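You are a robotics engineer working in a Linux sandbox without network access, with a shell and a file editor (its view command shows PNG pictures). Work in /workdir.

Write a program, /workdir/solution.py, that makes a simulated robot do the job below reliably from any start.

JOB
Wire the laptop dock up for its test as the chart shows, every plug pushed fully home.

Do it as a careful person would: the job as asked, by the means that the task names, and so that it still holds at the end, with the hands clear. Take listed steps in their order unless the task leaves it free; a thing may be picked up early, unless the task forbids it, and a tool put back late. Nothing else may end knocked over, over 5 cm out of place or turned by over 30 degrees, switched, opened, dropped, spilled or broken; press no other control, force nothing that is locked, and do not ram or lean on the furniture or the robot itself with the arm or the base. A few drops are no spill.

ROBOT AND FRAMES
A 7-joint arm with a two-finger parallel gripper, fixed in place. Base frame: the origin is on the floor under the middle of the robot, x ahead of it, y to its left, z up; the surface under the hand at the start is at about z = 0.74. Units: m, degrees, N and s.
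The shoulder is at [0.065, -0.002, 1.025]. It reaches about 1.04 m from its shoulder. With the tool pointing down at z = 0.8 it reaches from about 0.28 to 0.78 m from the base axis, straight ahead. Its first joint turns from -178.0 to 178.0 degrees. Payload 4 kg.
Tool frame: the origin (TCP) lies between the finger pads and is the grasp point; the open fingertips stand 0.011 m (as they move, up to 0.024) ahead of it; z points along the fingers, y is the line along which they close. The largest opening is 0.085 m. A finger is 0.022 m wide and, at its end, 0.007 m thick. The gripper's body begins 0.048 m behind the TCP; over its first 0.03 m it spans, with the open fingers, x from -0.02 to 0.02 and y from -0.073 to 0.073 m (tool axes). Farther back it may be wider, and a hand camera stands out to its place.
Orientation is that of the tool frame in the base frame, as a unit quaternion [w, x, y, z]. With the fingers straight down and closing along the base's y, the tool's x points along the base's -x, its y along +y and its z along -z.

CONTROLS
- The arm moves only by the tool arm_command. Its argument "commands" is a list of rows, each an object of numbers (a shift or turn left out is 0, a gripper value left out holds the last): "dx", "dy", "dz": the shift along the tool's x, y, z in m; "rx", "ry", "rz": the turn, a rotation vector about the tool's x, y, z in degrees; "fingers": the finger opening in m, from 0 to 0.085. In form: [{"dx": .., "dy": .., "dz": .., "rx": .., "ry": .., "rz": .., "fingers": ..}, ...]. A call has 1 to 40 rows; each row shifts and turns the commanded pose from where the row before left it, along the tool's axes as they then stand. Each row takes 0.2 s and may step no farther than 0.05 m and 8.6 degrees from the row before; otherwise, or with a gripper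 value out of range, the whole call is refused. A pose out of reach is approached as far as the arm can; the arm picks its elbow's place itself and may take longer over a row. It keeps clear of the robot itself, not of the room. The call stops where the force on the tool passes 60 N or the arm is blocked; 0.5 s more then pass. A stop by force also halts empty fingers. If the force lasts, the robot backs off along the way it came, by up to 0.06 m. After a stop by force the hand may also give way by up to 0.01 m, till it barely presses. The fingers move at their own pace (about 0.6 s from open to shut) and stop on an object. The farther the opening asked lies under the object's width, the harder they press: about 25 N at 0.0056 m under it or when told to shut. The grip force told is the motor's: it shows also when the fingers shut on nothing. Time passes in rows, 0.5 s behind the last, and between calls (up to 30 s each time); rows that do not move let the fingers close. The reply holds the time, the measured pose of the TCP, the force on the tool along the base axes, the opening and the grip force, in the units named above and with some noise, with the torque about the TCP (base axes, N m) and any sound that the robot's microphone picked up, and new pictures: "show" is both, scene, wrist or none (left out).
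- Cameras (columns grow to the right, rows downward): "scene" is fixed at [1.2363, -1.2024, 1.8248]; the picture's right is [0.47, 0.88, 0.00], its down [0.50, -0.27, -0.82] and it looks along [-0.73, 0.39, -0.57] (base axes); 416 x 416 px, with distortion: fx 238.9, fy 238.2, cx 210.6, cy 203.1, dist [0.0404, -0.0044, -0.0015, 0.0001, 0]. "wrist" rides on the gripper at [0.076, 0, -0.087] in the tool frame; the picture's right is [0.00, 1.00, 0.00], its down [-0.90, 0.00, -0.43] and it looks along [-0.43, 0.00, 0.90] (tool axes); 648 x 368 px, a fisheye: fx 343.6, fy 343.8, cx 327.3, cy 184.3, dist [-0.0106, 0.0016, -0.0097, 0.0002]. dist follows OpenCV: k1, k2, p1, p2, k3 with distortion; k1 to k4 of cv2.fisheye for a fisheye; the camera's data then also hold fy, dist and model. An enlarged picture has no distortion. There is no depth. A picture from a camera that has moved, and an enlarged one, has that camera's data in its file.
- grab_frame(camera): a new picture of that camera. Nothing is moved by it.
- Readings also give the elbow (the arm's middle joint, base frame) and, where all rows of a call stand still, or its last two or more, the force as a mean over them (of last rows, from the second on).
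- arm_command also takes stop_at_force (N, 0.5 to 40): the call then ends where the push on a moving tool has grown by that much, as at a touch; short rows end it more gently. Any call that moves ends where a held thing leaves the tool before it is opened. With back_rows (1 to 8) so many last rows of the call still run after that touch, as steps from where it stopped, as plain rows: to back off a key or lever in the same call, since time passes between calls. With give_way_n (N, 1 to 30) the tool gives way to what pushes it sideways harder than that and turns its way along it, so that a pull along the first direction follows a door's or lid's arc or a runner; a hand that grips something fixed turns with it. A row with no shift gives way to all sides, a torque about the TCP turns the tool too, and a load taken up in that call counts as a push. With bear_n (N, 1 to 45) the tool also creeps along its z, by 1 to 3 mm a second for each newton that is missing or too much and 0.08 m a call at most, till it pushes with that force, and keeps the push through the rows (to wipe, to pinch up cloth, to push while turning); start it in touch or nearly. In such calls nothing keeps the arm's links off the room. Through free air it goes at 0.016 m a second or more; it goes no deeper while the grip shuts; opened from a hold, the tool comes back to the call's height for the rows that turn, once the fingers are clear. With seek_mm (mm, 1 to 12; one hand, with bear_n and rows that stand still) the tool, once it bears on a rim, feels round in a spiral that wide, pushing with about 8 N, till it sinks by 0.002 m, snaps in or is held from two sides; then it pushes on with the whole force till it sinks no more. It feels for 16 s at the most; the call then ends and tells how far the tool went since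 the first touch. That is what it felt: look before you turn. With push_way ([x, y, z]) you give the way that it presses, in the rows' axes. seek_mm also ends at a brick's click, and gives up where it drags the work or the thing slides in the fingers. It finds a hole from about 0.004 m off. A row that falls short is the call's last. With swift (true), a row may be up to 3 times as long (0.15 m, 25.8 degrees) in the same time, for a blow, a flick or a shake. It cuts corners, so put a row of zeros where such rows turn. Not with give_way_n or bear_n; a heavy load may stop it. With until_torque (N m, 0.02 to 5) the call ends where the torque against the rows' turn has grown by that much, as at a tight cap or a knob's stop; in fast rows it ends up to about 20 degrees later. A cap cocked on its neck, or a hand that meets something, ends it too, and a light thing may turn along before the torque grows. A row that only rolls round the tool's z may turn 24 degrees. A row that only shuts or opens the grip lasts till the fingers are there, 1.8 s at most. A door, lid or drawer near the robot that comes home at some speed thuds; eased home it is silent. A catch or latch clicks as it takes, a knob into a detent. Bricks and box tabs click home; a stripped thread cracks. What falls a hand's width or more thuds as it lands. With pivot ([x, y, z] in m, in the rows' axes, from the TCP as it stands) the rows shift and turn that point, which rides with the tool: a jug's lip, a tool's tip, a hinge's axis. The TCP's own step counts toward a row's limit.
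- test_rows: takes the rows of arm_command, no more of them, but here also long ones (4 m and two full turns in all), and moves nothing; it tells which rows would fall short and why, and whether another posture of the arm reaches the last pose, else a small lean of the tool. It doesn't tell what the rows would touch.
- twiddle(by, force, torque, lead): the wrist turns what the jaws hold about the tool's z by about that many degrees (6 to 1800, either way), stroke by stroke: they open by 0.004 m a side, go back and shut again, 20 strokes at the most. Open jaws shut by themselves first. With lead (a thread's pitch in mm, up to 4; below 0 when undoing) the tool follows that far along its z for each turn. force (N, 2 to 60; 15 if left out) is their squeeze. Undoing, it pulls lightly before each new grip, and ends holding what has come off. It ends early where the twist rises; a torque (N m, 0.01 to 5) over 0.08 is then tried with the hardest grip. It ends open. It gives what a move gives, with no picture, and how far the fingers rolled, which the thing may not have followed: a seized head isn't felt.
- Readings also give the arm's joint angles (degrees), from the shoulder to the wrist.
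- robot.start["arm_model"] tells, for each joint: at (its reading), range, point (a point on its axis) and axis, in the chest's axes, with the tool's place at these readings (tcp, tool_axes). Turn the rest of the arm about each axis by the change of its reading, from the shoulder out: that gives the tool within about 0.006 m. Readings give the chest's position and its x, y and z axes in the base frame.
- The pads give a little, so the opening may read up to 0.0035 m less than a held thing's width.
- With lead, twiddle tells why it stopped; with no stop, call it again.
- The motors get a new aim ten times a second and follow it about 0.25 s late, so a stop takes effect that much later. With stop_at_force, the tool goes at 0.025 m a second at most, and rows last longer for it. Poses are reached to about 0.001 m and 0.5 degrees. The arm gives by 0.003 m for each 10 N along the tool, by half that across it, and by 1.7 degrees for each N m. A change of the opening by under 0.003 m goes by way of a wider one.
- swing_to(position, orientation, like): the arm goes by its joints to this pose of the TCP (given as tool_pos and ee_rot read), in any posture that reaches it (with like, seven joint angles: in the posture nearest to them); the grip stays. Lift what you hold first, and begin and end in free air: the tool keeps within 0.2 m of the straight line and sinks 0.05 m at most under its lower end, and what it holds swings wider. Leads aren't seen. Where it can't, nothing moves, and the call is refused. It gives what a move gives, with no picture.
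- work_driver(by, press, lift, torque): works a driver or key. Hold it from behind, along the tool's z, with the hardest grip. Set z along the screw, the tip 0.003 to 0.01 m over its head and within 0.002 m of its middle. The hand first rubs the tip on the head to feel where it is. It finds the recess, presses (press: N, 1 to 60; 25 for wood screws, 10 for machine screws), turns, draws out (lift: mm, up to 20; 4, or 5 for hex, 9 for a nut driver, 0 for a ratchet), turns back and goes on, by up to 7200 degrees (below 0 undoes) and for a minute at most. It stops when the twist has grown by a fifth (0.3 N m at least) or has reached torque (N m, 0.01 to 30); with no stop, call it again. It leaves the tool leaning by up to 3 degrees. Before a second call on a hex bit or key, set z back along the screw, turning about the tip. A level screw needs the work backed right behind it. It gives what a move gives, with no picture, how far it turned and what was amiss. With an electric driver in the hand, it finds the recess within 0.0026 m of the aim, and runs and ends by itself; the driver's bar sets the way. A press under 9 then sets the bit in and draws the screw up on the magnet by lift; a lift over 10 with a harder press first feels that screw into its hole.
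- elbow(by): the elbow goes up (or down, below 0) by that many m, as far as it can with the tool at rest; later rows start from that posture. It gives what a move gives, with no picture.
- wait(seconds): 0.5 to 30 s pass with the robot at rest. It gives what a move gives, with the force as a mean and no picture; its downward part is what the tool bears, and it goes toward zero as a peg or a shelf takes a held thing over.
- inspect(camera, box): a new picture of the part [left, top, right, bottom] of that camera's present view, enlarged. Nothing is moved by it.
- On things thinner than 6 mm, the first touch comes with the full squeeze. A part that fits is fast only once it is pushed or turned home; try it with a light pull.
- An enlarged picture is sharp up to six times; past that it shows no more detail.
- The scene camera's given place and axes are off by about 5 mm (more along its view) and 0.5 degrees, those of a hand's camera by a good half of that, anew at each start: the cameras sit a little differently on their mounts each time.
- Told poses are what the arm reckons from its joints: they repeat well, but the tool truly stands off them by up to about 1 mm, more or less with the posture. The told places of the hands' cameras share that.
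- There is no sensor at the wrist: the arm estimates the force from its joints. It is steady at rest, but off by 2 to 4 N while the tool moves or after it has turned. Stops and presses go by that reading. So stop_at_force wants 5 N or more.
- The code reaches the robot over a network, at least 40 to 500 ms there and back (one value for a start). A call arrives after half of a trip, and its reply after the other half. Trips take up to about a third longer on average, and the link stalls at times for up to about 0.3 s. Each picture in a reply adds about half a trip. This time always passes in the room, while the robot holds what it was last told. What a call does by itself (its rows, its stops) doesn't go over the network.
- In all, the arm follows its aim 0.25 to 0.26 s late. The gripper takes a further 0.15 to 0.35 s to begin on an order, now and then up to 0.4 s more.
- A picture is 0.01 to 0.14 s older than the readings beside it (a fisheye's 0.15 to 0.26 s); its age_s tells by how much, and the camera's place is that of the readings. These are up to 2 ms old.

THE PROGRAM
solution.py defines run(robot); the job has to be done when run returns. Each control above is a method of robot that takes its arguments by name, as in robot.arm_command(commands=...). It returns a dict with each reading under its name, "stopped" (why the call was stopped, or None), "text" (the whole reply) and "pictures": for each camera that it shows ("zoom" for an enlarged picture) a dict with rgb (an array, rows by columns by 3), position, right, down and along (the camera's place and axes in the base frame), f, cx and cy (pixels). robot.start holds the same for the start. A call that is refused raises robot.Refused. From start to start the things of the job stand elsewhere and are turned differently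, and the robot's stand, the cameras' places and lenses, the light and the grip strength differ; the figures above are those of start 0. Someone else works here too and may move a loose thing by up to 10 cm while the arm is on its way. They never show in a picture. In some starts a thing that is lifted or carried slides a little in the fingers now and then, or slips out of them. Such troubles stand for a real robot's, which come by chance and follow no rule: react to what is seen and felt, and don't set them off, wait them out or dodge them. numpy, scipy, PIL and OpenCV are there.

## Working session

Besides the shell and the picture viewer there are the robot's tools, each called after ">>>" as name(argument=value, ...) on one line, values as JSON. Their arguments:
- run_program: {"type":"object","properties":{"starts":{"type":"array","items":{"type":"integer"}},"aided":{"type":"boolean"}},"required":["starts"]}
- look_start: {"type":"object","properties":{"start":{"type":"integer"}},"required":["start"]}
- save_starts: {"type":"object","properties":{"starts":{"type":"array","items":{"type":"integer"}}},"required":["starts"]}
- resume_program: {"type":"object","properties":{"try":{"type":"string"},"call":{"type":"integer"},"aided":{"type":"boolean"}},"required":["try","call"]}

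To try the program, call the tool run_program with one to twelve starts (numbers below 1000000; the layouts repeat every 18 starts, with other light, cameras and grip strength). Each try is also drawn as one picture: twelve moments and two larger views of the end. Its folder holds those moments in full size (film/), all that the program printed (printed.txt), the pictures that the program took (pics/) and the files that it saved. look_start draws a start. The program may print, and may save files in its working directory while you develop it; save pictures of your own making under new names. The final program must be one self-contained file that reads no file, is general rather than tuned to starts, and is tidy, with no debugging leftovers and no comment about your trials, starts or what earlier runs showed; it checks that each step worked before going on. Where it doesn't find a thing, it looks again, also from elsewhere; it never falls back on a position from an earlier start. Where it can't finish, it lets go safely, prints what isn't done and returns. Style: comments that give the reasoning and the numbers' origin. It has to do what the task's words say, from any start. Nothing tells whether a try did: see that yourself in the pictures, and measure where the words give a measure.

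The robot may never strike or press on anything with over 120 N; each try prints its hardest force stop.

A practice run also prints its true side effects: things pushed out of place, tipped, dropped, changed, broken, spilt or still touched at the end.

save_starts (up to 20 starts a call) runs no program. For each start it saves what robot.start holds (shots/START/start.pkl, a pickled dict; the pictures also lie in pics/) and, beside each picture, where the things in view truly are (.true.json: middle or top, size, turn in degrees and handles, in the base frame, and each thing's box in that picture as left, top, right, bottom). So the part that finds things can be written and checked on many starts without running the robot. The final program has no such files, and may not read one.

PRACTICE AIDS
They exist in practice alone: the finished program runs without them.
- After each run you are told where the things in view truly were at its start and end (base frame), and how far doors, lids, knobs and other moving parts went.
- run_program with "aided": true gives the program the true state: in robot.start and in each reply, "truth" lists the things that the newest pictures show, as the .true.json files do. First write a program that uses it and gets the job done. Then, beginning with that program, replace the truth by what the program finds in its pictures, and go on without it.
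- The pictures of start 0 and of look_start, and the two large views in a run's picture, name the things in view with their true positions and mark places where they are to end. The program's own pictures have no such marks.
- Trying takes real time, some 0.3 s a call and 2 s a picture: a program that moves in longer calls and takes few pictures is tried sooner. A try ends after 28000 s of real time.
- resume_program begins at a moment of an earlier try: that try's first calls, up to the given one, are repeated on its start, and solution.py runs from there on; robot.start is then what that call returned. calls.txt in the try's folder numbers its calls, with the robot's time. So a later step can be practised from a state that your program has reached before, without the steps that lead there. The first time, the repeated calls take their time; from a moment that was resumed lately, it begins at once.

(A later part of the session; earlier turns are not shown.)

```bash
cd /workdir && cat src/1_head.py src/2_geom.py src/3_view.py src/4_arm.py
```

```text
"""Wire the laptop dock as its chart shows.

The hand camera finds the row of devices, is calibrated on the row's sockets and
reads the chart. Then, plug by plug: look the bench over, choose a plug that lies
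free, fit its shape to close pictures, pick it up, measure it in the fingers, line
it up with its socket and push it home. At the end every seat is looked at again.

Units are m, degrees and N. The row's frame has x to the right along the devices,
y into them and z up; its origin is on the bench under the middle of the dock's
face. A plug's frame has y toward its tip and z toward its white label; its origin
is the middle of the body's front, which meets the socket's mouth when it is home.
"""
from collections import Counter, namedtuple
from contextlib import suppress
from functools import lru_cache
from itertools import chain, product

import cv2
import numpy as np
from numpy.lib.stride_tricks import sliding_window_view
from scipy import ndimage
from scipy.optimize import least_squares
from scipy.spatial.transform import Rotation

UP = np.array([0.0, 0.0, 1.0])
BENCH_Z = 0.74  # from the task; measured anew on the sockets

# The equipment's sizes, measured in enlarged pictures. A plug is a box with rounded
# edges, a metal tip ahead, a conical boot behind and a label half as wide as itself.
Kind = namedtuple("Kind", "colour use width height body tip hole")
NETWORK = Kind("yellow", "network", 0.015, 0.013, 0.026, 0.013, (0.0129, 0.0091))
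VIDEO = Kind("black", "video", 0.020, 0.011, 0.032, 0.009, (0.0151, 0.0057))
POWER = Kind("red", "power", 0.011, 0.011, 0.032, 0.009, (0.0067, 0.0067))
DATA = Kind("blue", "data", 0.016, 0.010, 0.032, 0.009, (0.0132, 0.0057))
KINDS = (NETWORK, DATA, VIDEO, POWER)
ROUNDING = 0.0015
BOOT_LENGTH, BOOT_RADII, LEAD_RADIUS = 0.009, (0.0040, 0.0028), 0.002
LABEL_SPAN, LABEL_RISE = (-0.016, -0.006), 0.0002

Socket = namedtuple("Socket", "name kind x")
SOCKETS = (
    Socket("monitor VIDEO", VIDEO, -0.300),
    Socket("switch 1", NETWORK, -0.196), Socket("switch 2", NETWORK, -0.144),
    Socket("dock NET", NETWORK, -0.069), Socket("dock VIDEO", VIDEO, -0.023),
    Socket("dock POWER", POWER, 0.023), Socket("dock DATA", DATA, 0.069),
    Socket("disk DATA", DATA, 0.162),
    Socket("supply 12 V", POWER, 0.260), Socket("supply 19 V", POWER, 0.316),
)
SOCKET_HEIGHT = 0.0418
# What stands on the bench, as boxes (least and most x, y, z in the row's frame):
# the low devices, the power supply, the monitor's screen and the chart.
FIXTURES = np.array([
    [[-0.362, 0.0, -0.1], [0.215, 0.08, 0.072]],
    [[0.225, 0.0, -0.1], [0.350, 0.08, 0.092]],
    [[-0.362, 0.035, -0.1], [-0.236, 0.08, 0.170]],
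    [[-0.300, 0.095, -0.1], [0.300, 0.30, 0.360]],
])
MAT = np.array([[-0.41, -0.245], [0.41, 0.0]])  # the bench in front of the devices
# The robot's own camera mast and its head, as boxes in the base frame, from scene pictures.
MAST = np.array([[[-0.085, 0.15, 0.74], [-0.035, 0.20, 1.55]],
                 [[-0.070, 0.07, 1.47], [0.045, 0.29, 1.59]]])
OPEN = 0.085


class Trouble(Exception):
    """A step did not work; the text says which."""


# ---------------------------------------------------------------- geometry

def turn(rotvec_deg):
    return Rotation.from_rotvec(rotvec_deg, degrees=True).as_matrix()


def rotvec(matrix):
    return Rotation.from_matrix(matrix).as_rotvec(degrees=True)


def unit(v):
    return v / (np.linalg.norm(v, axis=-1, keepdims=True) + 1e-12)


def level(heading):
    """The level unit vector with that heading."""
    return np.array([np.cos(np.radians(heading)), np.sin(np.radians(heading)), 0.0])


def heading_of(v):
    return np.degrees(np.arctan2(v[1], v[0]))


def wrap(angle):
    return (angle + 180.0) % 360.0 - 180.0


class Pose:
    """A frame: its origin p and its axes, the columns of R."""

    def __init__(self, p, R):
        self.p, self.R = np.array(p, float), np.array(R, float)

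    def __mul__(self, other):
        return Pose(self.p + self.R @ other.p, self.R @ other.R)

    def inverse(self):
        return Pose(-self.R.T @ self.p, self.R.T)

    def out(self, points):
        """Points given in this frame, in the frame round it."""
        return np.asarray(points) @ self.R.T + self.p

    def into(self, points):
        return (np.asarray(points) - self.p) @ self.R

    def shifted(self, by):
        return Pose(self.p + by, self.R)

    def toward(self, other, share):
        return Pose(self.p + share * (other.p - self.p),
                    self.R @ turn(share * rotvec(self.R.T @ other.R)))

    def gap(self, other):
        """Distance (m) and angle (degrees) to another pose."""
        return np.linalg.norm(other.p - self.p), np.linalg.norm(rotvec(self.R.T @ other.R))


def at_least(pose, height):
    return pose.shifted(max(0.0, height - pose.p[2]) * UP)


def tool_axes(heading, lean):
    """Fingers down and leaning toward the heading, the camera behind them."""
    ahead, s, c = level(heading), np.sin(np.radians(lean)), np.cos(np.radians(lean))
    x, z = -ahead * c - UP * s, ahead * s - UP * c
    return np.column_stack([x, np.cross(z, x), z])


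def lean_of(tool):
    return -np.degrees(np.arcsin(tool.R[2, 0]))


def tool_pose(reply):
    w, x, y, z = reply["ee_rot"]
    return Pose(reply["tool_pos"], Rotation.from_quat([x, y, z, w]).as_matrix())


def camera_pose(picture):
    axes = np.column_stack([picture["right"], picture["down"], picture["along"]])
    return Pose(picture["position"], Rotation.from_matrix(axes).as_matrix())


def upright(point, heading):
    """A level frame whose y has that heading."""
    return Pose(point, np.column_stack([level(heading - 90), level(heading), UP]))


def grid(box, step):
    """Points that fill a box, given as its least and its most corner."""
    lines = [np.linspace(a, b, int(np.ceil(abs(b - a) / step)) + 1) for a, b in zip(*box)]
    return np.stack(np.meshgrid(*lines), -1).reshape(-1, len(lines))


def box_distance(points, box):
    return np.linalg.norm(points - np.clip(points, box[0], box[1]), axis=-1)


def fingertip(opening):
    """How far the fingertips stand ahead of the TCP: 0.011 open, 0.024 nearly shut.

    They ride on a parallelogram of 57 mm links that is upright at an opening of 10 mm.
    """
    return 0.0243 - 0.057 + np.sqrt(0.057 ** 2 - (opening / 2 - 0.005) ** 2)


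def finger_boxes(opening):
    """Both pads, then the links behind them and the gripper's body, in the tool frame."""
    half, tip = opening / 2, fingertip(opening)
    parts = [(0.011, half, half + 0.0075, tip - 0.038, tip),
             (0.014, half + 0.005, half + 0.026, tip - 0.052, tip - 0.019),
             (0.020, half + 0.005, max(half + 0.032, 0.050), tip - 0.075, tip - 0.038)]
    boxes = [np.sort([[-x, side * inner, back], [x, side * outer, front]], axis=0)
             for x, inner, outer, back, front in parts for side in (1, -1)]
    return boxes + [np.array([[-0.020, -0.073, -0.078], [0.020, 0.073, -0.048]])]


@lru_cache(maxsize=64)
def hand_points(opening):
    """Points all over the hand, with generous boxes for its base and its camera."""
    base = [[-0.042, -0.055, -0.200], [0.042, 0.055, -0.078]]
    camera = [[0.048, -0.030, -0.135], [0.112, 0.030, -0.072]]
    return np.vstack([grid(box, 0.015) for box in finger_boxes(opening) + [base, camera]])


# ---------------------------------------------------------------- pictures

class View:
    """A picture of the hand camera, with its geometry and its colours."""

    def __init__(self, picture, mount_error, white, opening, mount):
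        self.told = camera_pose(picture)
        self.tool = self.told * mount.inverse()
        self.pose = self.told * mount_error
        self.opening = opening
        self.focal = np.array([picture["f"], picture.get("fy", picture["f"])])
        self.centre = np.array([picture["cx"], picture["cy"]])
        self.fisheye = np.array(picture["dist"]) if picture.get("model") == "fisheye" else None
        self.rgb = picture["rgb"].astype(np.float32) / np.float32(white)
        self._layers = {}

    def _bent(self, angle):
        return angle * np.polyval([*self.fisheye[::-1], 1.0], angle ** 2)

    def pixels(self, points):
        c = self.pose.into(points)
        if self.fisheye is None:
            return c[..., :2] / np.maximum(c[..., 2:], 1e-3) * self.focal + self.centre
        r = np.hypot(c[..., 0], c[..., 1]) + 1e-12
        angle = np.minimum(np.arctan2(r, c[..., 2]), 1.3)
        return c[..., :2] * (self._bent(angle) / r)[..., None] * self.focal + self.centre

    def rays(self, pixels):
        xy = (np.asarray(pixels, float) - self.centre) / self.focal
        if self.fisheye is not None:
            r = np.linalg.norm(xy, axis=-1, keepdims=True) + 1e-12
            angles = np.linspace(0.0, 1.3, 1300)
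            xy = xy / r * np.tan(np.interp(r, self._bent(angles), angles))
        return unit(np.concatenate([xy, np.ones_like(xy[..., :1])], -1)) @ self.pose.R.T

    def on_plane(self, pixels, point, normal=UP):
        rays = self.rays(pixels)
        return self.pose.p + rays * ((point - self.pose.p) @ normal / (rays @ normal))[..., None]

    def pixel_size(self, point):
        return np.linalg.norm(point - self.pose.p) / self.focal[0]

    def sample(self, image, points):
        """The image's values where these points (a list or a table) show; 0 outside."""
        uv = self.pixels(points).astype(np.float32)
        table = uv if uv.ndim == 3 else uv[None]
        values = cv2.remap(np.float32(image), table[..., 0], table[..., 1], cv2.INTER_LINEAR)
        return values if uv.ndim == 3 else values[0]

    def _layer(self, name, make):
        if name not in self._layers:
            self._layers[name] = np.float32(make())
        return self._layers[name]

    @property
    def smooth(self):
        return self._layer("smooth", lambda: cv2.GaussianBlur(self.rgb, (0, 0), 0.8))

    @property
    def log_light(self):
        """Log brightness, so that an edge is as strong in shade as in light."""
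        return self._layer("light", lambda: np.log(self.smooth.mean(2) + 10.0))

    @property
    def sharpness(self):
        """The step in log brightness from pixel to pixel, in the colour that shows it best."""
        return np.max([ndimage.gaussian_gradient_magnitude(channel, 1.4)
                       for channel in cv2.split(np.log(self.rgb + 10.0))], 0)

    @property
    def unhidden(self):
        """1 where the robot's own fingers are not in the way."""
        def make():
            mask = np.ones(self.rgb.shape[:2], np.uint8)
            for box in finger_boxes(self.opening):
                corners = self.pixels(self.tool.out(grid(box, 0.02)))
                cv2.fillConvexPoly(mask, cv2.convexHull(np.int32(corners)), 0)
            return cv2.erode(mask, np.ones((3, 3), np.uint8), iterations=int(self.focal[0] / 150))
        return self._layer("unhidden", make)

    def tint(self, colour):
        """A signal that is higher on this colour than on anything grey."""
        if colour == "black":  # also high on any strong colour, as against white
            return self._layer("tint black", lambda: -self.smooth.min(2))
        weights = {"yellow": (0.0, 1.0, -1.0), "blue": (0.0, -1.0, 1.0), "red": (1.0, -1.0, 0.0)}
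        return self._layer("tint " + colour, lambda: self.smooth @ np.float32(weights[colour]))

    def mask(self, colour):
        """1 where the picture has this colour."""
        def make():
            hue, saturation, value = cv2.split(cv2.cvtColor(self.smooth, cv2.COLOR_RGB2HSV))
            if colour in ("black", "white"):
                # Both are judged against the mat round them, which may lie in shade.
                small = cv2.resize(np.uint8(np.minimum(value, 255)), None, fx=0.125, fy=0.125,
                                   interpolation=cv2.INTER_AREA)
                size = int(np.clip(self.focal[0] / 32, 9, 41))
                around = ndimage.percentile_filter(small, 70, size=size)
                ratio = value / (cv2.resize(around, value.shape[::-1]) + 1.0)
                beyond = 0.80 - ratio if colour == "black" else ratio - 1.05
                return np.clip(beyond / 0.25, 0, 1) * (saturation < 0.4)
            middle, spread, least = HUES[colour]
            return (np.abs(wrap(hue - middle)) < spread) & (saturation > least) & (value > 18)
        return self._layer("mask " + colour, make)


# Hue, its spread and the least saturation of each colour, with the grey mat made neutral.
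# The bench's wooden edge has the hue of the yellow lead but is paler.
HUES = {"yellow": (47, 14, 0.55), "red": (0, 12, 0.50), "blue": (218, 18, 0.45),
        "teal": (178, 24, 0.45), "orange": (24, 11, 0.70)}


def blobs(mask, least):
    """The patches of a mask with at least so many pixels, each as a list of pixels."""
    mask = cv2.morphologyEx(np.uint8(mask), cv2.MORPH_CLOSE, np.ones((5, 5), np.uint8))
    count, labels, stats, _ = cv2.connectedComponentsWithStats(mask)
    return [np.argwhere(labels == k)[:, ::-1] for k in range(1, count) if stats[k, 4] >= least]


def peak_offset(before, at, after):
    """Where a parabola through three neighbouring samples peaks, in samples."""
    return np.clip((after - before) / np.maximum(2 * (2 * at - before - after), 1e-9), -1, 1)


# ---------------------------------------------------------------- the arm

class Kinematics:
    """The arm's own joint model, used to choose postures.

    With the camera on the robot's side of the hand, the last joint would stand at its
    limit if the elbow were straight up. So the elbow leans to the left or to the right,
    and the side is chosen for each piece of work.
    """

    def __init__(self, start):
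        model = start["arm_model"]
        self.chest = Pose(start["chest position"], np.array(start["chest axes"]).T)
        self.zero, self.range = np.array(model["at"]), np.array(model["range"])
        self.points, self.axes = np.array(model["point"]), unit(np.array(model["axis"]))
        self.tool = Pose(model["tcp"], np.array(model["tool_axes"]).T)
        self.shoulder = self.chest.out(self.points[1])

    def forward(self, joints):
        """The tool's pose, and a point and the axis of each joint."""
        frame, points, axes = self.chest, [], []
        turns = turn(self.axes * (joints - self.zero)[:, None])
        for R, point, axis in zip(turns, self.points, self.axes):
            points.append(frame.out(point))
            axes.append(frame.R @ axis)
            frame = frame * Pose(point - R @ point, R)
        return frame * self.tool, np.array(points), np.array(axes)

    def follow(self, joints, pose):
        """The joints that reach a pose by the least motion, or None."""
        joints = np.array(joints, float)
        for _ in range(40):
            tool, points, axes = self.forward(joints)
            error = np.r_[pose.p - tool.p, np.radians(rotvec(pose.R @ tool.R.T))]
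            if np.linalg.norm(error) < 5e-4:
                return joints
            J = np.vstack([np.cross(axes, tool.p - points).T, axes.T])
            step = np.degrees(J.T @ np.linalg.solve(J @ J.T + 1e-5 * np.eye(6), error))
            joints += step * min(1.0, 12.0 / np.abs(step).max())
        return None

    def room(self, joints, poses):
        """The degrees that stay to the nearest joint limit on the way through poses.

        Two distances count too, 4 mm as one degree: the elbow's rise over the shoulder,
        which keeps the links above everything on the benches, and the gap to the mast.
        """
        least = 90.0
        for pose in poses:
            joints = self.follow(joints, pose)
            if joints is None:
                return -90.0
            points = self.forward(joints)[1]
            links = np.linspace(points[1:-1], points[2:], 6)
            gap = min(box_distance(links, box).min() for box in MAST) - 0.07  # half the elbow's width
            least = min(least, min(gap, points[3, 2] - self.shoulder[2]) / 0.004,
                        (joints - self.range[:, 0]).min(), (self.range[:, 1] - joints).min())
        return least

    def postures(self, poses):
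        """(room, joints) of the postures at the first pose from which all can be reached."""
        bearing = heading_of(poses[0].p - self.shoulder)
        roll = 180 + heading_of(-poses[0].R[:, 0]) - bearing
        found = []
        for out in (-1.4, -1.2, -1.0, -0.7, -0.4, 0.0, 0.4, 0.7, 1.0, 1.2, 1.4):
            # A rough posture with the elbow that far out to the left; follow() makes it exact.
            seed = [bearing + 45 * out, 20 + 28 * out ** 2, 80 * out, 90, -55 * out, 80,
                    wrap(roll + 45 * out)]
            joints = self.follow(seed, poses[0])
            if joints is not None:
                found.append((self.room(wrap(joints), poses), wrap(joints)))
        return [posture for posture in found if posture[0] > 2]


class Arm:
    """Moves in the base frame, and pictures, on top of the robot's controls."""

    def __init__(self, robot):
        self.robot, self.reply = robot, robot.start
        self.kinematics = Kinematics(robot.start)
        self.aim = self.pose  # the commanded pose, from which the next row counts
        self.lens = robot.start["pictures"]["wrist"]
        self.mount = self.pose.inverse() * camera_pose(self.lens)
        self.mount_error = Pose(np.zeros(3), np.eye(3))
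        self.white = np.ones(3)
        self.heard = ""  # all sounds so far

    @property
    def pose(self):
        return tool_pose(self.reply)

    @property
    def joints(self):
        return np.array(self.reply["joint angles"])

    @property
    def opening(self):
        return self.reply["gripper_width"]

    def call(self, control, **arguments):
        try:
            reply = getattr(self.robot, control)(**arguments)
        except self.robot.Refused as refusal:
            raise Trouble(f"{control} was refused ({refusal})") from None
        self.heard += f" {reply.get('heard', '')}"
        return reply

    def way(self, poses, step):
        """The poses at the ends of the rows that lead from the aim through poses."""
        way = [self.aim]
        for pose in poses:
            start = way[-1]
            far, angle = start.gap(pose)
            count = int(np.ceil(max(far / step, angle / min(8.0, 500 * step), 1)))
            way += [start.toward(pose, (k + 1) / count) for k in range(count)]
        return way[1:]

    def rows(self, way):
        steps = [a.inverse() * b for a, b in zip([self.aim] + way, way)]
        return [dict(zip(("dx", "dy", "dz", "rx", "ry", "rz"), np.r_[d.p, rotvec(d.R)].tolist()))
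                for d in steps]

    def press(self, *poses, step=0.03, fingers=None, rest=0, **options):
        """Move in straight lines; contact is expected. Tells whether the way was finished."""
        way = self.way(poses, step) + [poses[-1]] * rest
        for first in range(0, len(way), 40):
            part = way[first:first + 40]
            rows = self.rows(part)
            if fingers is not None:
                rows[0]["fingers"] = float(np.clip(fingers, 0.0, OPEN))
            self.reply = self.call("arm_command", commands=rows, **options)
            if self.reply["stopped"] or "out of reach" in self.reply["text"]:
                self.aim = self.pose  # either takes the commanded pose back to the tool
                return False
            self.aim = part[-1]
        return True

    def move(self, *poses, **options):
        """Move through free air, and check that the tool has arrived."""
        finished = self.press(*poses, **options)
        far, angle = self.pose.gap(poses[-1])
        if not finished or far > 0.008 or angle > 4:
            raise Trouble(f"the arm fell short ({self.reply['stopped'] or f'by {far:.3f} m'})")
        # In free air the tool scatters round the commanded pose by under 1 mm, so easing the
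        # aim toward it removes any drift between the robot's aim and the one kept here.
        self.aim = self.aim.toward(self.pose, 0.25 if far < 0.0015 else 0.7)

    def withdraw(self, *poses):
        """Move up into free air, with a lower elbow if the mast's head is in its way."""
        for pose in poses:
            if self.aim.gap(pose)[0] > 0.005 and not self.press(pose):
                self.reply = self.call("elbow", by=-0.06)
                self.move(pose)

    def fingers(self, opening):
        self.press(self.aim, fingers=opening, rest=2)
        return self.opening

    def can_follow(self, poses, room=7):
        return self.kinematics.room(self.joints, self.way(poses, 0.1)) > room

    def _swing_to(self, pose, joints):
        x, y, z, w = Rotation.from_matrix(pose.R).as_quat().tolist()
        try:
            self.reply = self.call("swing_to", position=pose.p.tolist(), orientation=[w, x, y, z],
                                   like=joints.tolist())
        except Trouble:
            return False
        arrived = self.pose.gap(pose)[0] < 0.004 and not self.reply["stopped"]
        self.aim = pose.toward(self.pose, 0.5) if arrived else self.pose
        return arrived

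    def _swing_in_hops(self, pose, joints):
        """Change sides in hops, with the hand upright between them so that it stays in place."""
        start, start_joints = self.pose, self.joints
        for share in (0.25, 0.5, 0.75):
            between = start_joints + share * (joints - start_joints)
            heading = heading_of(-self.kinematics.forward(between)[0].R[:, 0])
            hop = Pose(start.toward(pose, share).p, tool_axes(heading, 0))
            between = self.kinematics.follow(between, hop)
            if between is not None:
                self._swing_to(hop, between)
        return self._swing_to(pose, joints)

    def swing(self, *poses):
        """Go to the first pose, high in free air, in a posture that suits the others too."""
        def merit(posture):  # more than 20 degrees of room is no reason for a long swing
            return min(posture[0], 20) + posture[0] / 10 - np.abs(posture[1] - self.joints).max() / 30
        for _, joints in sorted(self.kinematics.postures(poses), key=merit, reverse=True)[:4]:
            near = np.abs(joints - self.joints).max() < 120
            if (near and self._swing_to(poses[0], joints)) or self._swing_in_hops(poses[0], joints):
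                return
        raise Trouble("the arm finds no posture for the place")

    def looking_at(self, point, heading, lean, distance, back=0.0):
        """The tool pose that shows a point so many degrees back from the camera's axis."""
        R = tool_axes(heading, lean)
        sight = turn([0, back, 0]) @ self.mount.R[:, 2]
        return Pose(point - R @ (self.mount.p + distance * sight), R)

    def _view(self, picture):
        return View(picture, self.mount_error, self.white, self.opening, self.mount)

    def look(self):
        return self._view(self.call("grab_frame", camera="wrist")["pictures"]["wrist"])

    def zoom(self, point, radius):
        """An enlarged picture of what lies within the radius of a point."""
        wide = self._view(self.lens)
        wide.pose = self.pose * self.mount * self.mount_error
        size = np.array(wide.rgb.shape[1::-1])
        half = int(np.clip(radius / wide.pixel_size(point), size[0] / 12, size[1] / 2 - 1))
        middle = np.clip(np.round(wide.pixels(point)), half, size - half)
        box = [int(v) for v in (*(middle - half), *(middle + half))]
        return self._view(self.call("inspect", camera="wrist", box=box)["pictures"]["zoom"])
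```

```bash
cd /workdir && cat src/5_bench.py src/6_plugs.py
```

```text
# ---------------------------------------------------------------- devices and chart

def mouth(row, socket):
    """The pose of a plug that is home in this socket."""
    return row * Pose([socket.x, 0.0, SOCKET_HEIGHT], np.eye(3))


def boxes_of_colour(view, colour):
    """Where boxes of a device's size and of this colour stand, if they are on the bench."""
    places = []
    for blob in blobs(view.mask(colour), 100):
        middle = blob.mean(0)
        if view.rays(middle)[2] < -0.3:
            place = view.on_plane(middle, (BENCH_Z + 0.06) * UP)
            if 0.003 < len(blob) * view.pixel_size(place) ** 2 < 0.025:
                places.append(place)
    return places


def row_guesses(teal, orange):
    """Rough row frames from the teal switch and the orange supply, 0.46 m to its right."""
    for left, right in product(teal, orange):
        heading = heading_of(right - left) + 90
        facing_robot = level(heading) @ unit((left + right) * [1, 1, 0]) > 0.5
        if abs(np.linalg.norm(right - left) - 0.46) < 0.06 and facing_robot:
            middle = left + 0.37 * (right - left) - 0.02 * level(heading)
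            yield upright([middle[0], middle[1], BENCH_Z], heading)


def match_row(view, guess):
    """The row frame near a guess at which all sockets fall on dark spots, or None."""
    value = np.uint8(np.minimum(view.rgb.max(2), 255))
    depth = np.log(cv2.medianBlur(value, 21) + 10.0) - np.log(value + 10.0)
    dark = cv2.GaussianBlur(np.clip(depth, -0.5, 0.5), (0, 0), 1.8)
    # The monitor's socket is black on black, so it is left out.
    spots = np.array([[socket.x, 0.0, SOCKET_HEIGHT] for socket in SOCKETS[1:]])
    shifts = grid([[-0.045, -0.045, -0.012], [0.045, 0.045, 0.012]], 0.002)
    best_score, best = 0.0, None
    for skew in np.arange(-9, 9.1, 0.5):
        row = upright(guess.p, heading_of(guess.R[:, 1]) + skew)
        values = view.sample(dark, row.out(shifts[:, None] + spots))
        scores = values.mean(1) + np.sort(values, 1)[:, :3].mean(1)
        if scores.max() > best_score:
            best_score, best = scores.max(), Pose(row.out(shifts[scores.argmax()]), row.R)
    dbg("match_row", best_score, best and best.p)
    return best if best_score > 0.35 else None


def find_socket(view, pose, kind, reach):
    """The pixel of the middle of a socket within reach of where it is expected, or None.

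    The face is flattened and searched for the step from the dark hole to its pale rim.
    All four sides must show that step.
    """
    step, band = 0.0001, 0.0006
    half = np.array(kind.hole) / 2

    def table(extent):
        return np.meshgrid(*[step * np.arange(-n, n + 1) for n in np.int32(extent / step)])

    x, z = table(half + band)
    beside, above = np.abs(x) - half[0], np.abs(z) - half[1]
    outside = np.hypot(x, z) - half[0] if kind is POWER else np.maximum(beside, above)
    sides = [(beside > above) & (x > 0), (beside > above) & (x < 0),
             (above >= beside) & (z > 0), (above >= beside) & (z < 0)]
    ring = np.sin(np.pi * outside / band) * (np.abs(outside) < band)

    x, z = table(half + band + reach)
    points = pose.out(np.stack([x, 0 * x, z], -1))
    face = view.sample(view.log_light, points)
    steps = []
    for side in sides:
        rim, hole = np.maximum(ring * side, 0), np.maximum(-ring * side, 0)
        steps.append(cv2.filter2D(face, -1, np.float32(rim / rim.sum() - hole / hole.sum())))
    weakest = np.min(steps, 0)
    score = np.sqrt(np.clip(steps, 0, 1.5)).mean(0) * (np.abs(x) < reach) * (np.abs(z) < reach)
    i, j = np.unravel_index((score * (weakest > 0.04)).argmax(), score.shape)
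    if weakest[i, j] < 0.08 or not score[i, j] or view.sample(view.unhidden, points[i, j:j + 1]) < 1:
        return None
    fine = [peak_offset(*score[i, j - 1:j + 2]), 0.0, peak_offset(*score[i - 1:i + 2, j])]
    return view.pixels(points[i, j] + step * pose.R @ fine)


def calibrate(guess, sightings):
    """The row's frame and the camera's mounting error that best explain seen sockets.

    A sighting is a view with the pixel of each socket found in it. Also gives the
    typical misfit that is left.
    """
    origin, heading = np.r_[guess.p[:2], BENCH_Z], heading_of(guess.R[:, 1])

    def unpack(v):
        errors = [Pose(e[:3] / 1000, turn(e[3:])) for e in v[4:].reshape(-1, 6)]
        return upright(origin + v[:3] / 1000, heading + v[3]), *errors

    def misfits(v):
        row, mount_error, *arm_errors = unpack(v)
        out = []
        for (view, found), arm_error in zip(sightings, arm_errors):
            view.pose = view.told * mount_error * arm_error
            places = row.out([[socket.x, 0.0, SOCKET_HEIGHT] for socket in found])
            out.append((view.pixels(places) - list(found.values())) * view.pixel_size(places[0]))
        return np.vstack(out).ravel()

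    # A socket is found to 0.15 mm. The task puts the mount's error at 3 mm and 0.3 degrees,
    # and the arm's own, which differs from view to view, at up to 1 mm.
    spread = np.r_[[20, 20, 1.5, 3], [3, 3, 4, 0.3, 0.3, 0.3], ([0.7] * 3 + [0.1] * 3) * len(sightings)]
    fit = least_squares(lambda v: np.r_[misfits(v) / 0.00015, v / spread], 0 * spread,
                        loss="soft_l1", f_scale=2.0, x_scale=spread)
    dbg("calib", sum(len(found) for _, found in sightings), fit.x[:10], np.abs(misfits(fit.x)).max(), np.median(np.abs(misfits(fit.x))))
    return *unpack(fit.x)[:2], np.median(np.abs(misfits(fit.x)))


def read_chart(view, row):
    """The eight sockets that the chart wires up, or None if it cannot be read.

    The chart draws the devices as they stand, and each lead in its own colour. Only
    the switch and the supply offer a choice: the line ends in the left or the right
    half of the device's panel.
    """
    panels = {}
    for colour in ("teal", "orange"):
        high = [blob for blob in blobs(view.mask(colour), 400) if row.into(
            view.on_plane(blob.mean(0), row.out([0, 0.18, 0]), row.R[:, 1]))[2] > 0.13]
        if not high:
            return None
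        panels[colour] = max(high, key=len)
    rightward = unit(panels["orange"].mean(0) - panels["teal"].mean(0))
    unused = []
    for colour, kind, device in (("teal", NETWORK, "switch"), ("orange", POWER, "supply")):
        outline = np.zeros(view.rgb.shape[:2], np.uint8)
        cv2.fillConvexPoly(outline, cv2.convexHull(np.int32(panels[colour])), 1)
        lines = blobs(view.mask(kind.colour) * outline, 20)
        if not lines or (outline > view.unhidden).any():
            return None
        span = panels[colour] @ rightward
        share = (max(lines, key=len).mean(0) @ rightward - span.min()) / np.ptp(span)
        dbg("chart", colour, share, [len(l) for l in lines])
        if not 0.1 < abs(share - 0.5) < 0.4:
            return None
        left, right = [socket for socket in SOCKETS if socket.name.startswith(device)]
        unused.append(left if share > 0.5 else right)
    return [socket for socket in SOCKETS if socket not in unused]


# ---------------------------------------------------------------- plugs in pictures

# A plug's pose, and the shares of its body's and its label's outline that pictures bear out.
Fit = namedtuple("Fit", "pose body label")


def body_box(kind):
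    return np.array([[-kind.width / 2, -kind.body, -kind.height / 2],
                     [kind.width / 2, 0.0, kind.height / 2]])


def body_middle(kind, pose):
    return pose.out([0.0, -kind.body / 2, 0.0])


def nudged(kind, pose, shift, angles):
    """A plug's pose, shifted along its own axes and turned about the middle of its body."""
    middle, R = np.array([0.0, -kind.body / 2, 0.0]), turn(angles)
    return pose * Pose(shift + middle - R @ middle, R)


def without_seated(view, kind, seated):
    """The mask of a plug's colour, less the fingers and the plugs that sit in sockets."""
    mask = view.mask(kind.colour) * view.unhidden
    box = body_box(kind) + [[-0.003, -BOOT_LENGTH, -0.003], [0.003, 0.0, 0.003]]
    for pose in seated:
        cv2.fillConvexPoly(mask, cv2.convexHull(np.int32(view.pixels(pose.out(grid(box, 1))))), 0)
    return mask


CELL, PATTERN_CELLS = 0.0012, 30  # the plan's grain, and half the size of a plug's pattern in it


def plug_patterns(kind, width, heading):
    """Weights for a plug's colour and for white, which add up to 1.3 on a plug seen from above.

    The boot, the lead and the label tell back from front. The metal tip mirrors
    whatever is near, so it counts neither way.
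    """
    x, y = np.meshgrid(*[np.arange(-PATTERN_CELLS, PATTERN_CELLS + 1) * CELL] * 2)
    c, s = np.cos(np.radians(heading)), np.sin(np.radians(heading))
    along, aside = x * c + y * s - kind.body / 2, np.abs(x * s - y * c)
    outside = np.maximum(aside - width / 2, np.abs(along + kind.body / 2) - kind.body / 2)
    off_label = np.maximum(aside - width / 4, np.abs(along - np.mean(LABEL_SPAN)) - 0.005)
    behind = (along < -kind.body - 0.002) & (along > -kind.body - 0.018)
    ring = (outside > 0.003) & (outside < 0.007) & (aside > 0.007) & (along < 0)
    ring |= behind & (np.abs(aside - 0.009) < 0.002) & (outside > 0.003)
    ring |= (np.abs(along - kind.tip - 0.004) < 0.002) & (aside < width / 2)
    body, tail, ring, label = (part / part.sum() for part in (
        (outside < -0.0005) & (off_label > 0.0007), behind & (aside < LEAD_RADIUS), ring, off_label < 0))
    return np.float32([0.72 * body + 0.28 * tail - 0.9 * ring, 0.3 * (label - body)])


def find_plugs(view, kind, row, seated):
    """(score, rough pose) of what may be plugs of a kind on the bench, best first."""
    x, y = np.meshgrid(*[np.arange(a, b, CELL) for a, b in zip(MAT[0] - 0.03, MAT[1] + [0.03, 0.0])])
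    points = row.out(np.stack([x, y, 0 * x + kind.height / 2], -1))
    plans = np.array([view.sample(without_seated(view, kind, seated), points),
                      view.sample(view.mask("white"), points + kind.height / 2 * UP)])
    thick = (cv2.blur(plans[0], (9, 9)) > 0.4) & (box_distance(np.stack([x, y], -1), MAT) == 0)
    thick &= unit(view.pose.p - points)[..., 2] > 0.7  # seen from low down, shapes mislead
    padded = np.pad(plans, [(0, 0)] + [(PATTERN_CELLS,) * 2] * 2)
    patches = sliding_window_view(padded, (2, 2 * PATTERN_CELLS + 1, 2 * PATTERN_CELLS + 1))[0][thick]
    shapes = list(product({kind.width, kind.height}, range(0, 360, 6)))  # flat, or on its side
    scores = np.tensordot(patches, [plug_patterns(kind, *shape) for shape in shapes], [(1, 2, 3)] * 2)
    places, best, found = points[thick], scores.max(1), []
    while best.max(initial=0) > 0.5 and len(found) < 5:
        k = best.argmax()
        heading = heading_of(row.R[:, 0]) + shapes[scores[k].argmax()][1]
        found.append((best[k], upright(places[k] + level(heading) * kind.body / 2, heading)))
        aside, along, _ = found[-1][1].into(places).T
        best[(np.abs(aside) < kind.width / 2 + 0.003) & (np.abs(along + 0.02) < 0.04)] = 0
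    return found


def distinct(found, kind):
    """These (merit, pose) pairs, best first, with one left for each place."""
    kept = []
    for merit, pose in sorted(found, key=lambda pair: -pair[0]):
        if all(np.linalg.norm(body_middle(kind, pose) - body_middle(kind, p)) > 0.013 for _, p in kept):
            kept.append((merit, pose))
    return kept


def outline(kind, eye):
    """Points on the edges that a plug shows to an eye, all in the plug's frame.

    Gives the points, the directions across the line of sight that lead out of the
    plug's colour, and which of the points are the label's.
    """
    points, normals, on_label = [], [], []

    def edge(a, b, outward, radii, is_label=False):
        share = np.linspace(0.1, 0.9, max(4, int(np.linalg.norm(b - a) / 0.0009)))[:, None]
        line = a + share * (b - a)
        across = unit(np.cross(b - a, line - eye))
        across *= np.sign(across @ outward)[:, None]
        points.append(line + across * (radii[0] + share * (radii[1] - radii[0])))
        normals.append(across)
        on_label.extend([is_label] * len(line))

    # The rounded body is a smaller box with a ball rolled round it. Its outline follows
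    # those edges at which a face toward the eye meets a face away from it.
    core = body_box(kind) + [[ROUNDING], [-ROUNDING]]
    for (i, j, k), m, n in product(((0, 1, 2), (1, 2, 0), (2, 0, 1)), (0, 1), (0, 1)):
        ends, outward = core.copy(), np.zeros(3)
        ends[:, j], ends[:, k] = core[m, j], core[n, k]
        outward[j], outward[k] = 2 * m - 1, 2 * n - 1
        facing = (eye - ends[0]) * outward > ROUNDING
        if facing[j] != facing[k]:
            edge(*ends, outward, (ROUNDING, ROUNDING))
    rear, back = np.array([0.0, -kind.body, 0.0]), np.array([0.0, -1.0, 0.0])
    body_count = len(on_label)
    for side in (1, -1):
        edge(rear, rear + BOOT_LENGTH * back, side * np.cross(back, rear - eye), BOOT_RADII)
    boot_count = len(on_label)
    top = kind.height / 2 + LABEL_RISE
    if unit(eye - [0.0, np.mean(LABEL_SPAN), top])[2] > 0.25:
        corners = np.array([[x * kind.width / 4, LABEL_SPAN[end], top]
                            for x, end in ((-1, 0), (1, 0), (1, 1), (-1, 1))])
        for a, b in zip(corners, np.roll(corners, 1, 0)):
            edge(a, b, corners.mean(0) - (a + b) / 2, (0.0, 0.0), True)
    points, normals, on_label = np.vstack(points), np.vstack(normals), np.array(on_label)

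    # Where body and boot overlap in the picture there is no edge to be seen.
    probes = points + 0.0007 * normals
    sight = probes[:, None] + unit(probes - eye)[:, None] * np.arange(-0.04, 0.04, 0.001)[:, None]
    behind = -kind.body - sight[..., 1]
    girth = np.interp(behind, [0, BOOT_LENGTH], BOOT_RADII)
    on_boot = ((behind > 0) & (behind < 0.02) & (np.hypot(sight[..., 0], sight[..., 2]) < girth)).any(1)
    on_body = (box_distance(sight, core) < ROUNDING).any(1)
    shown = ~np.r_[on_boot[:body_count], on_body[body_count:boot_count], ~on_label[boot_count:]]
    return points[shown], normals[shown], on_label[shown]


def edge_offsets(view, colour, points, normals, reach):
    """How far along each normal the colour ends; NaN where no such edge is within reach."""
    step = view.pixel_size(points[0])
    count = int(reach / step) + 5
    offsets = step * np.arange(-count, count + 1)
    lines = points[:, None] + offsets[:, None] * normals[:, None]
    tint = view.sample(view.tint(colour), lines)
    fall = -ndimage.gaussian_filter1d(tint, 1.0, axis=1, order=1)
    if colour == "black":  # shadows are dark too, so the relative step alone must tell
        score = 45 * fall / (12 - tint)
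    else:
        mask = view.sample(view.mask(colour), lines)
        score = fall * np.roll(mask, 3, 1) * (1 - 0.8 * np.roll(mask, -3, 1))
    best = (score * (1 - 0.3 * (offsets / offsets[-1]) ** 2))[:, 3:-3].argmax(1) + 3
    rows = np.arange(len(points))
    strong = score[rows, best] > 1.5  # grey levels for each pixel: above the grain
    best += fall[rows[:, None], best[:, None] + np.arange(-2, 3)].argmax(1) - 2
    fine = peak_offset(fall[rows, best - 1], fall[rows, best], fall[rows, best + 1])
    in_picture = view.sample(np.ones(view.rgb.shape[:2]), lines).min(1) > 0.99
    return np.where(strong & in_picture, offsets[best] + step * fine, np.nan)


def fit_plug(view, kind, guess, spread, reach=0.004, held=False):
    """Fit a plug's shape to the edges in a picture, starting from a guess.

    spread tells how far the guess may be off: mm along and degrees about the plug's axes.
    The sides of a held plug are left out, since they fade into the pads' shadow.
    """
    middle = np.array([0.0, -kind.body / 2, 0.0])
    spread = np.r_[np.array(spread[:3]) / 1000, np.radians(spread[3:])]
    tolerance = 0.00025 + 0.7 * view.pixel_size(guess.p)
    pose = guess
    for span in (reach, reach, reach / 2, reach / 2, 0.001, 0.001, 0.0006, 0.0006):
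        edges = outline(kind, pose.into(view.pose.p))
        clamped = held & (np.abs(edges[0][:, 0]) > kind.width / 2 - 0.001)
        points, normals, on_label = (part[~clamped] for part in edges)
        offsets = np.where(on_label, *[
            edge_offsets(view, colour, pose.out(points), normals @ pose.R.T, span)
            for colour in ("black", kind.colour)])
        seen, offsets = ~np.isnan(offsets), np.nan_to_num(offsets)
        rows = np.hstack([normals, np.cross(points - middle, normals)])
        to_guess = pose.inverse() * guess
        to_guess = np.r_[to_guess.out(middle) - middle, np.radians(rotvec(to_guess.R))]
        change = np.zeros(6)
        for _ in range(5):  # edges that belong to something else lose their weight
            misfit = offsets - rows @ change
            weights = seen / (1 + (4 * misfit / span) ** 2) ** 2 / (tolerance + span / 4) ** 2
            change = np.linalg.solve(rows.T * weights @ rows + np.diag(spread ** -2),
                                     rows.T * weights @ offsets + to_guess / spread ** 2)
        pose = nudged(kind, pose, change[:3], np.degrees(change[3:]))
    good = seen & (np.abs(misfit) < tolerance)
    if kind is VIDEO:  # its edges were found by darkness alone, so make sure it has no colour
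        inside = pose.out(points - 0.002 * normals)
        good &= sum(view.sample(view.mask(k.colour), inside) for k in KINDS if k is not kind) < 0.5
    # A label that faces away tells nothing: it ranks between one found and one missed.
    return Fit(pose, good[~on_label].mean(), good[on_label].mean() if on_label.any() else 0.45)


def best_fit(view, kind, guesses, spread, held=False):
    """The best of the fits from several guesses; a convincing one ends the search."""
    fits = []
    for guess in guesses:
        fits.append(fit_plug(view, kind, guess, spread, held=held))
        if min(fits[-1].body, fits[-1].label) > 0.8:
            break
    return max(fits, key=lambda fit: fit.body + fit.label)


def ways_to_lie(kind, poses):
    """Guesses for a loose plug: flat, rolled by its lead's twist, propped up, or tipped over."""
    tilts = ((0, 0), (0, 25), (0, -25), (-20, 0), (20, 0), (-40, 0), (0, 55), (0, -55),
             (0, 90), (0, -90), (0, 180))
    return [nudged(kind, pose, np.zeros(3), [*tilt, 0]) for tilt in tilts for pose in poses]


def rested(kind, pose, eye, floor):
    """A plug's pose, slid along the line of sight onto the bench unless it is well above it.

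    One picture tells the distance only by the plug's size, to some 2 mm.
    """
    lowest = pose.out(grid(body_box(kind) + [[ROUNDING], [-ROUNDING]], 1))[:, 2].min() - ROUNDING
    sight = pose.p - eye
    return pose.shifted(sight * (floor - lowest) / sight[2]) if lowest < floor + 0.004 else pose
```

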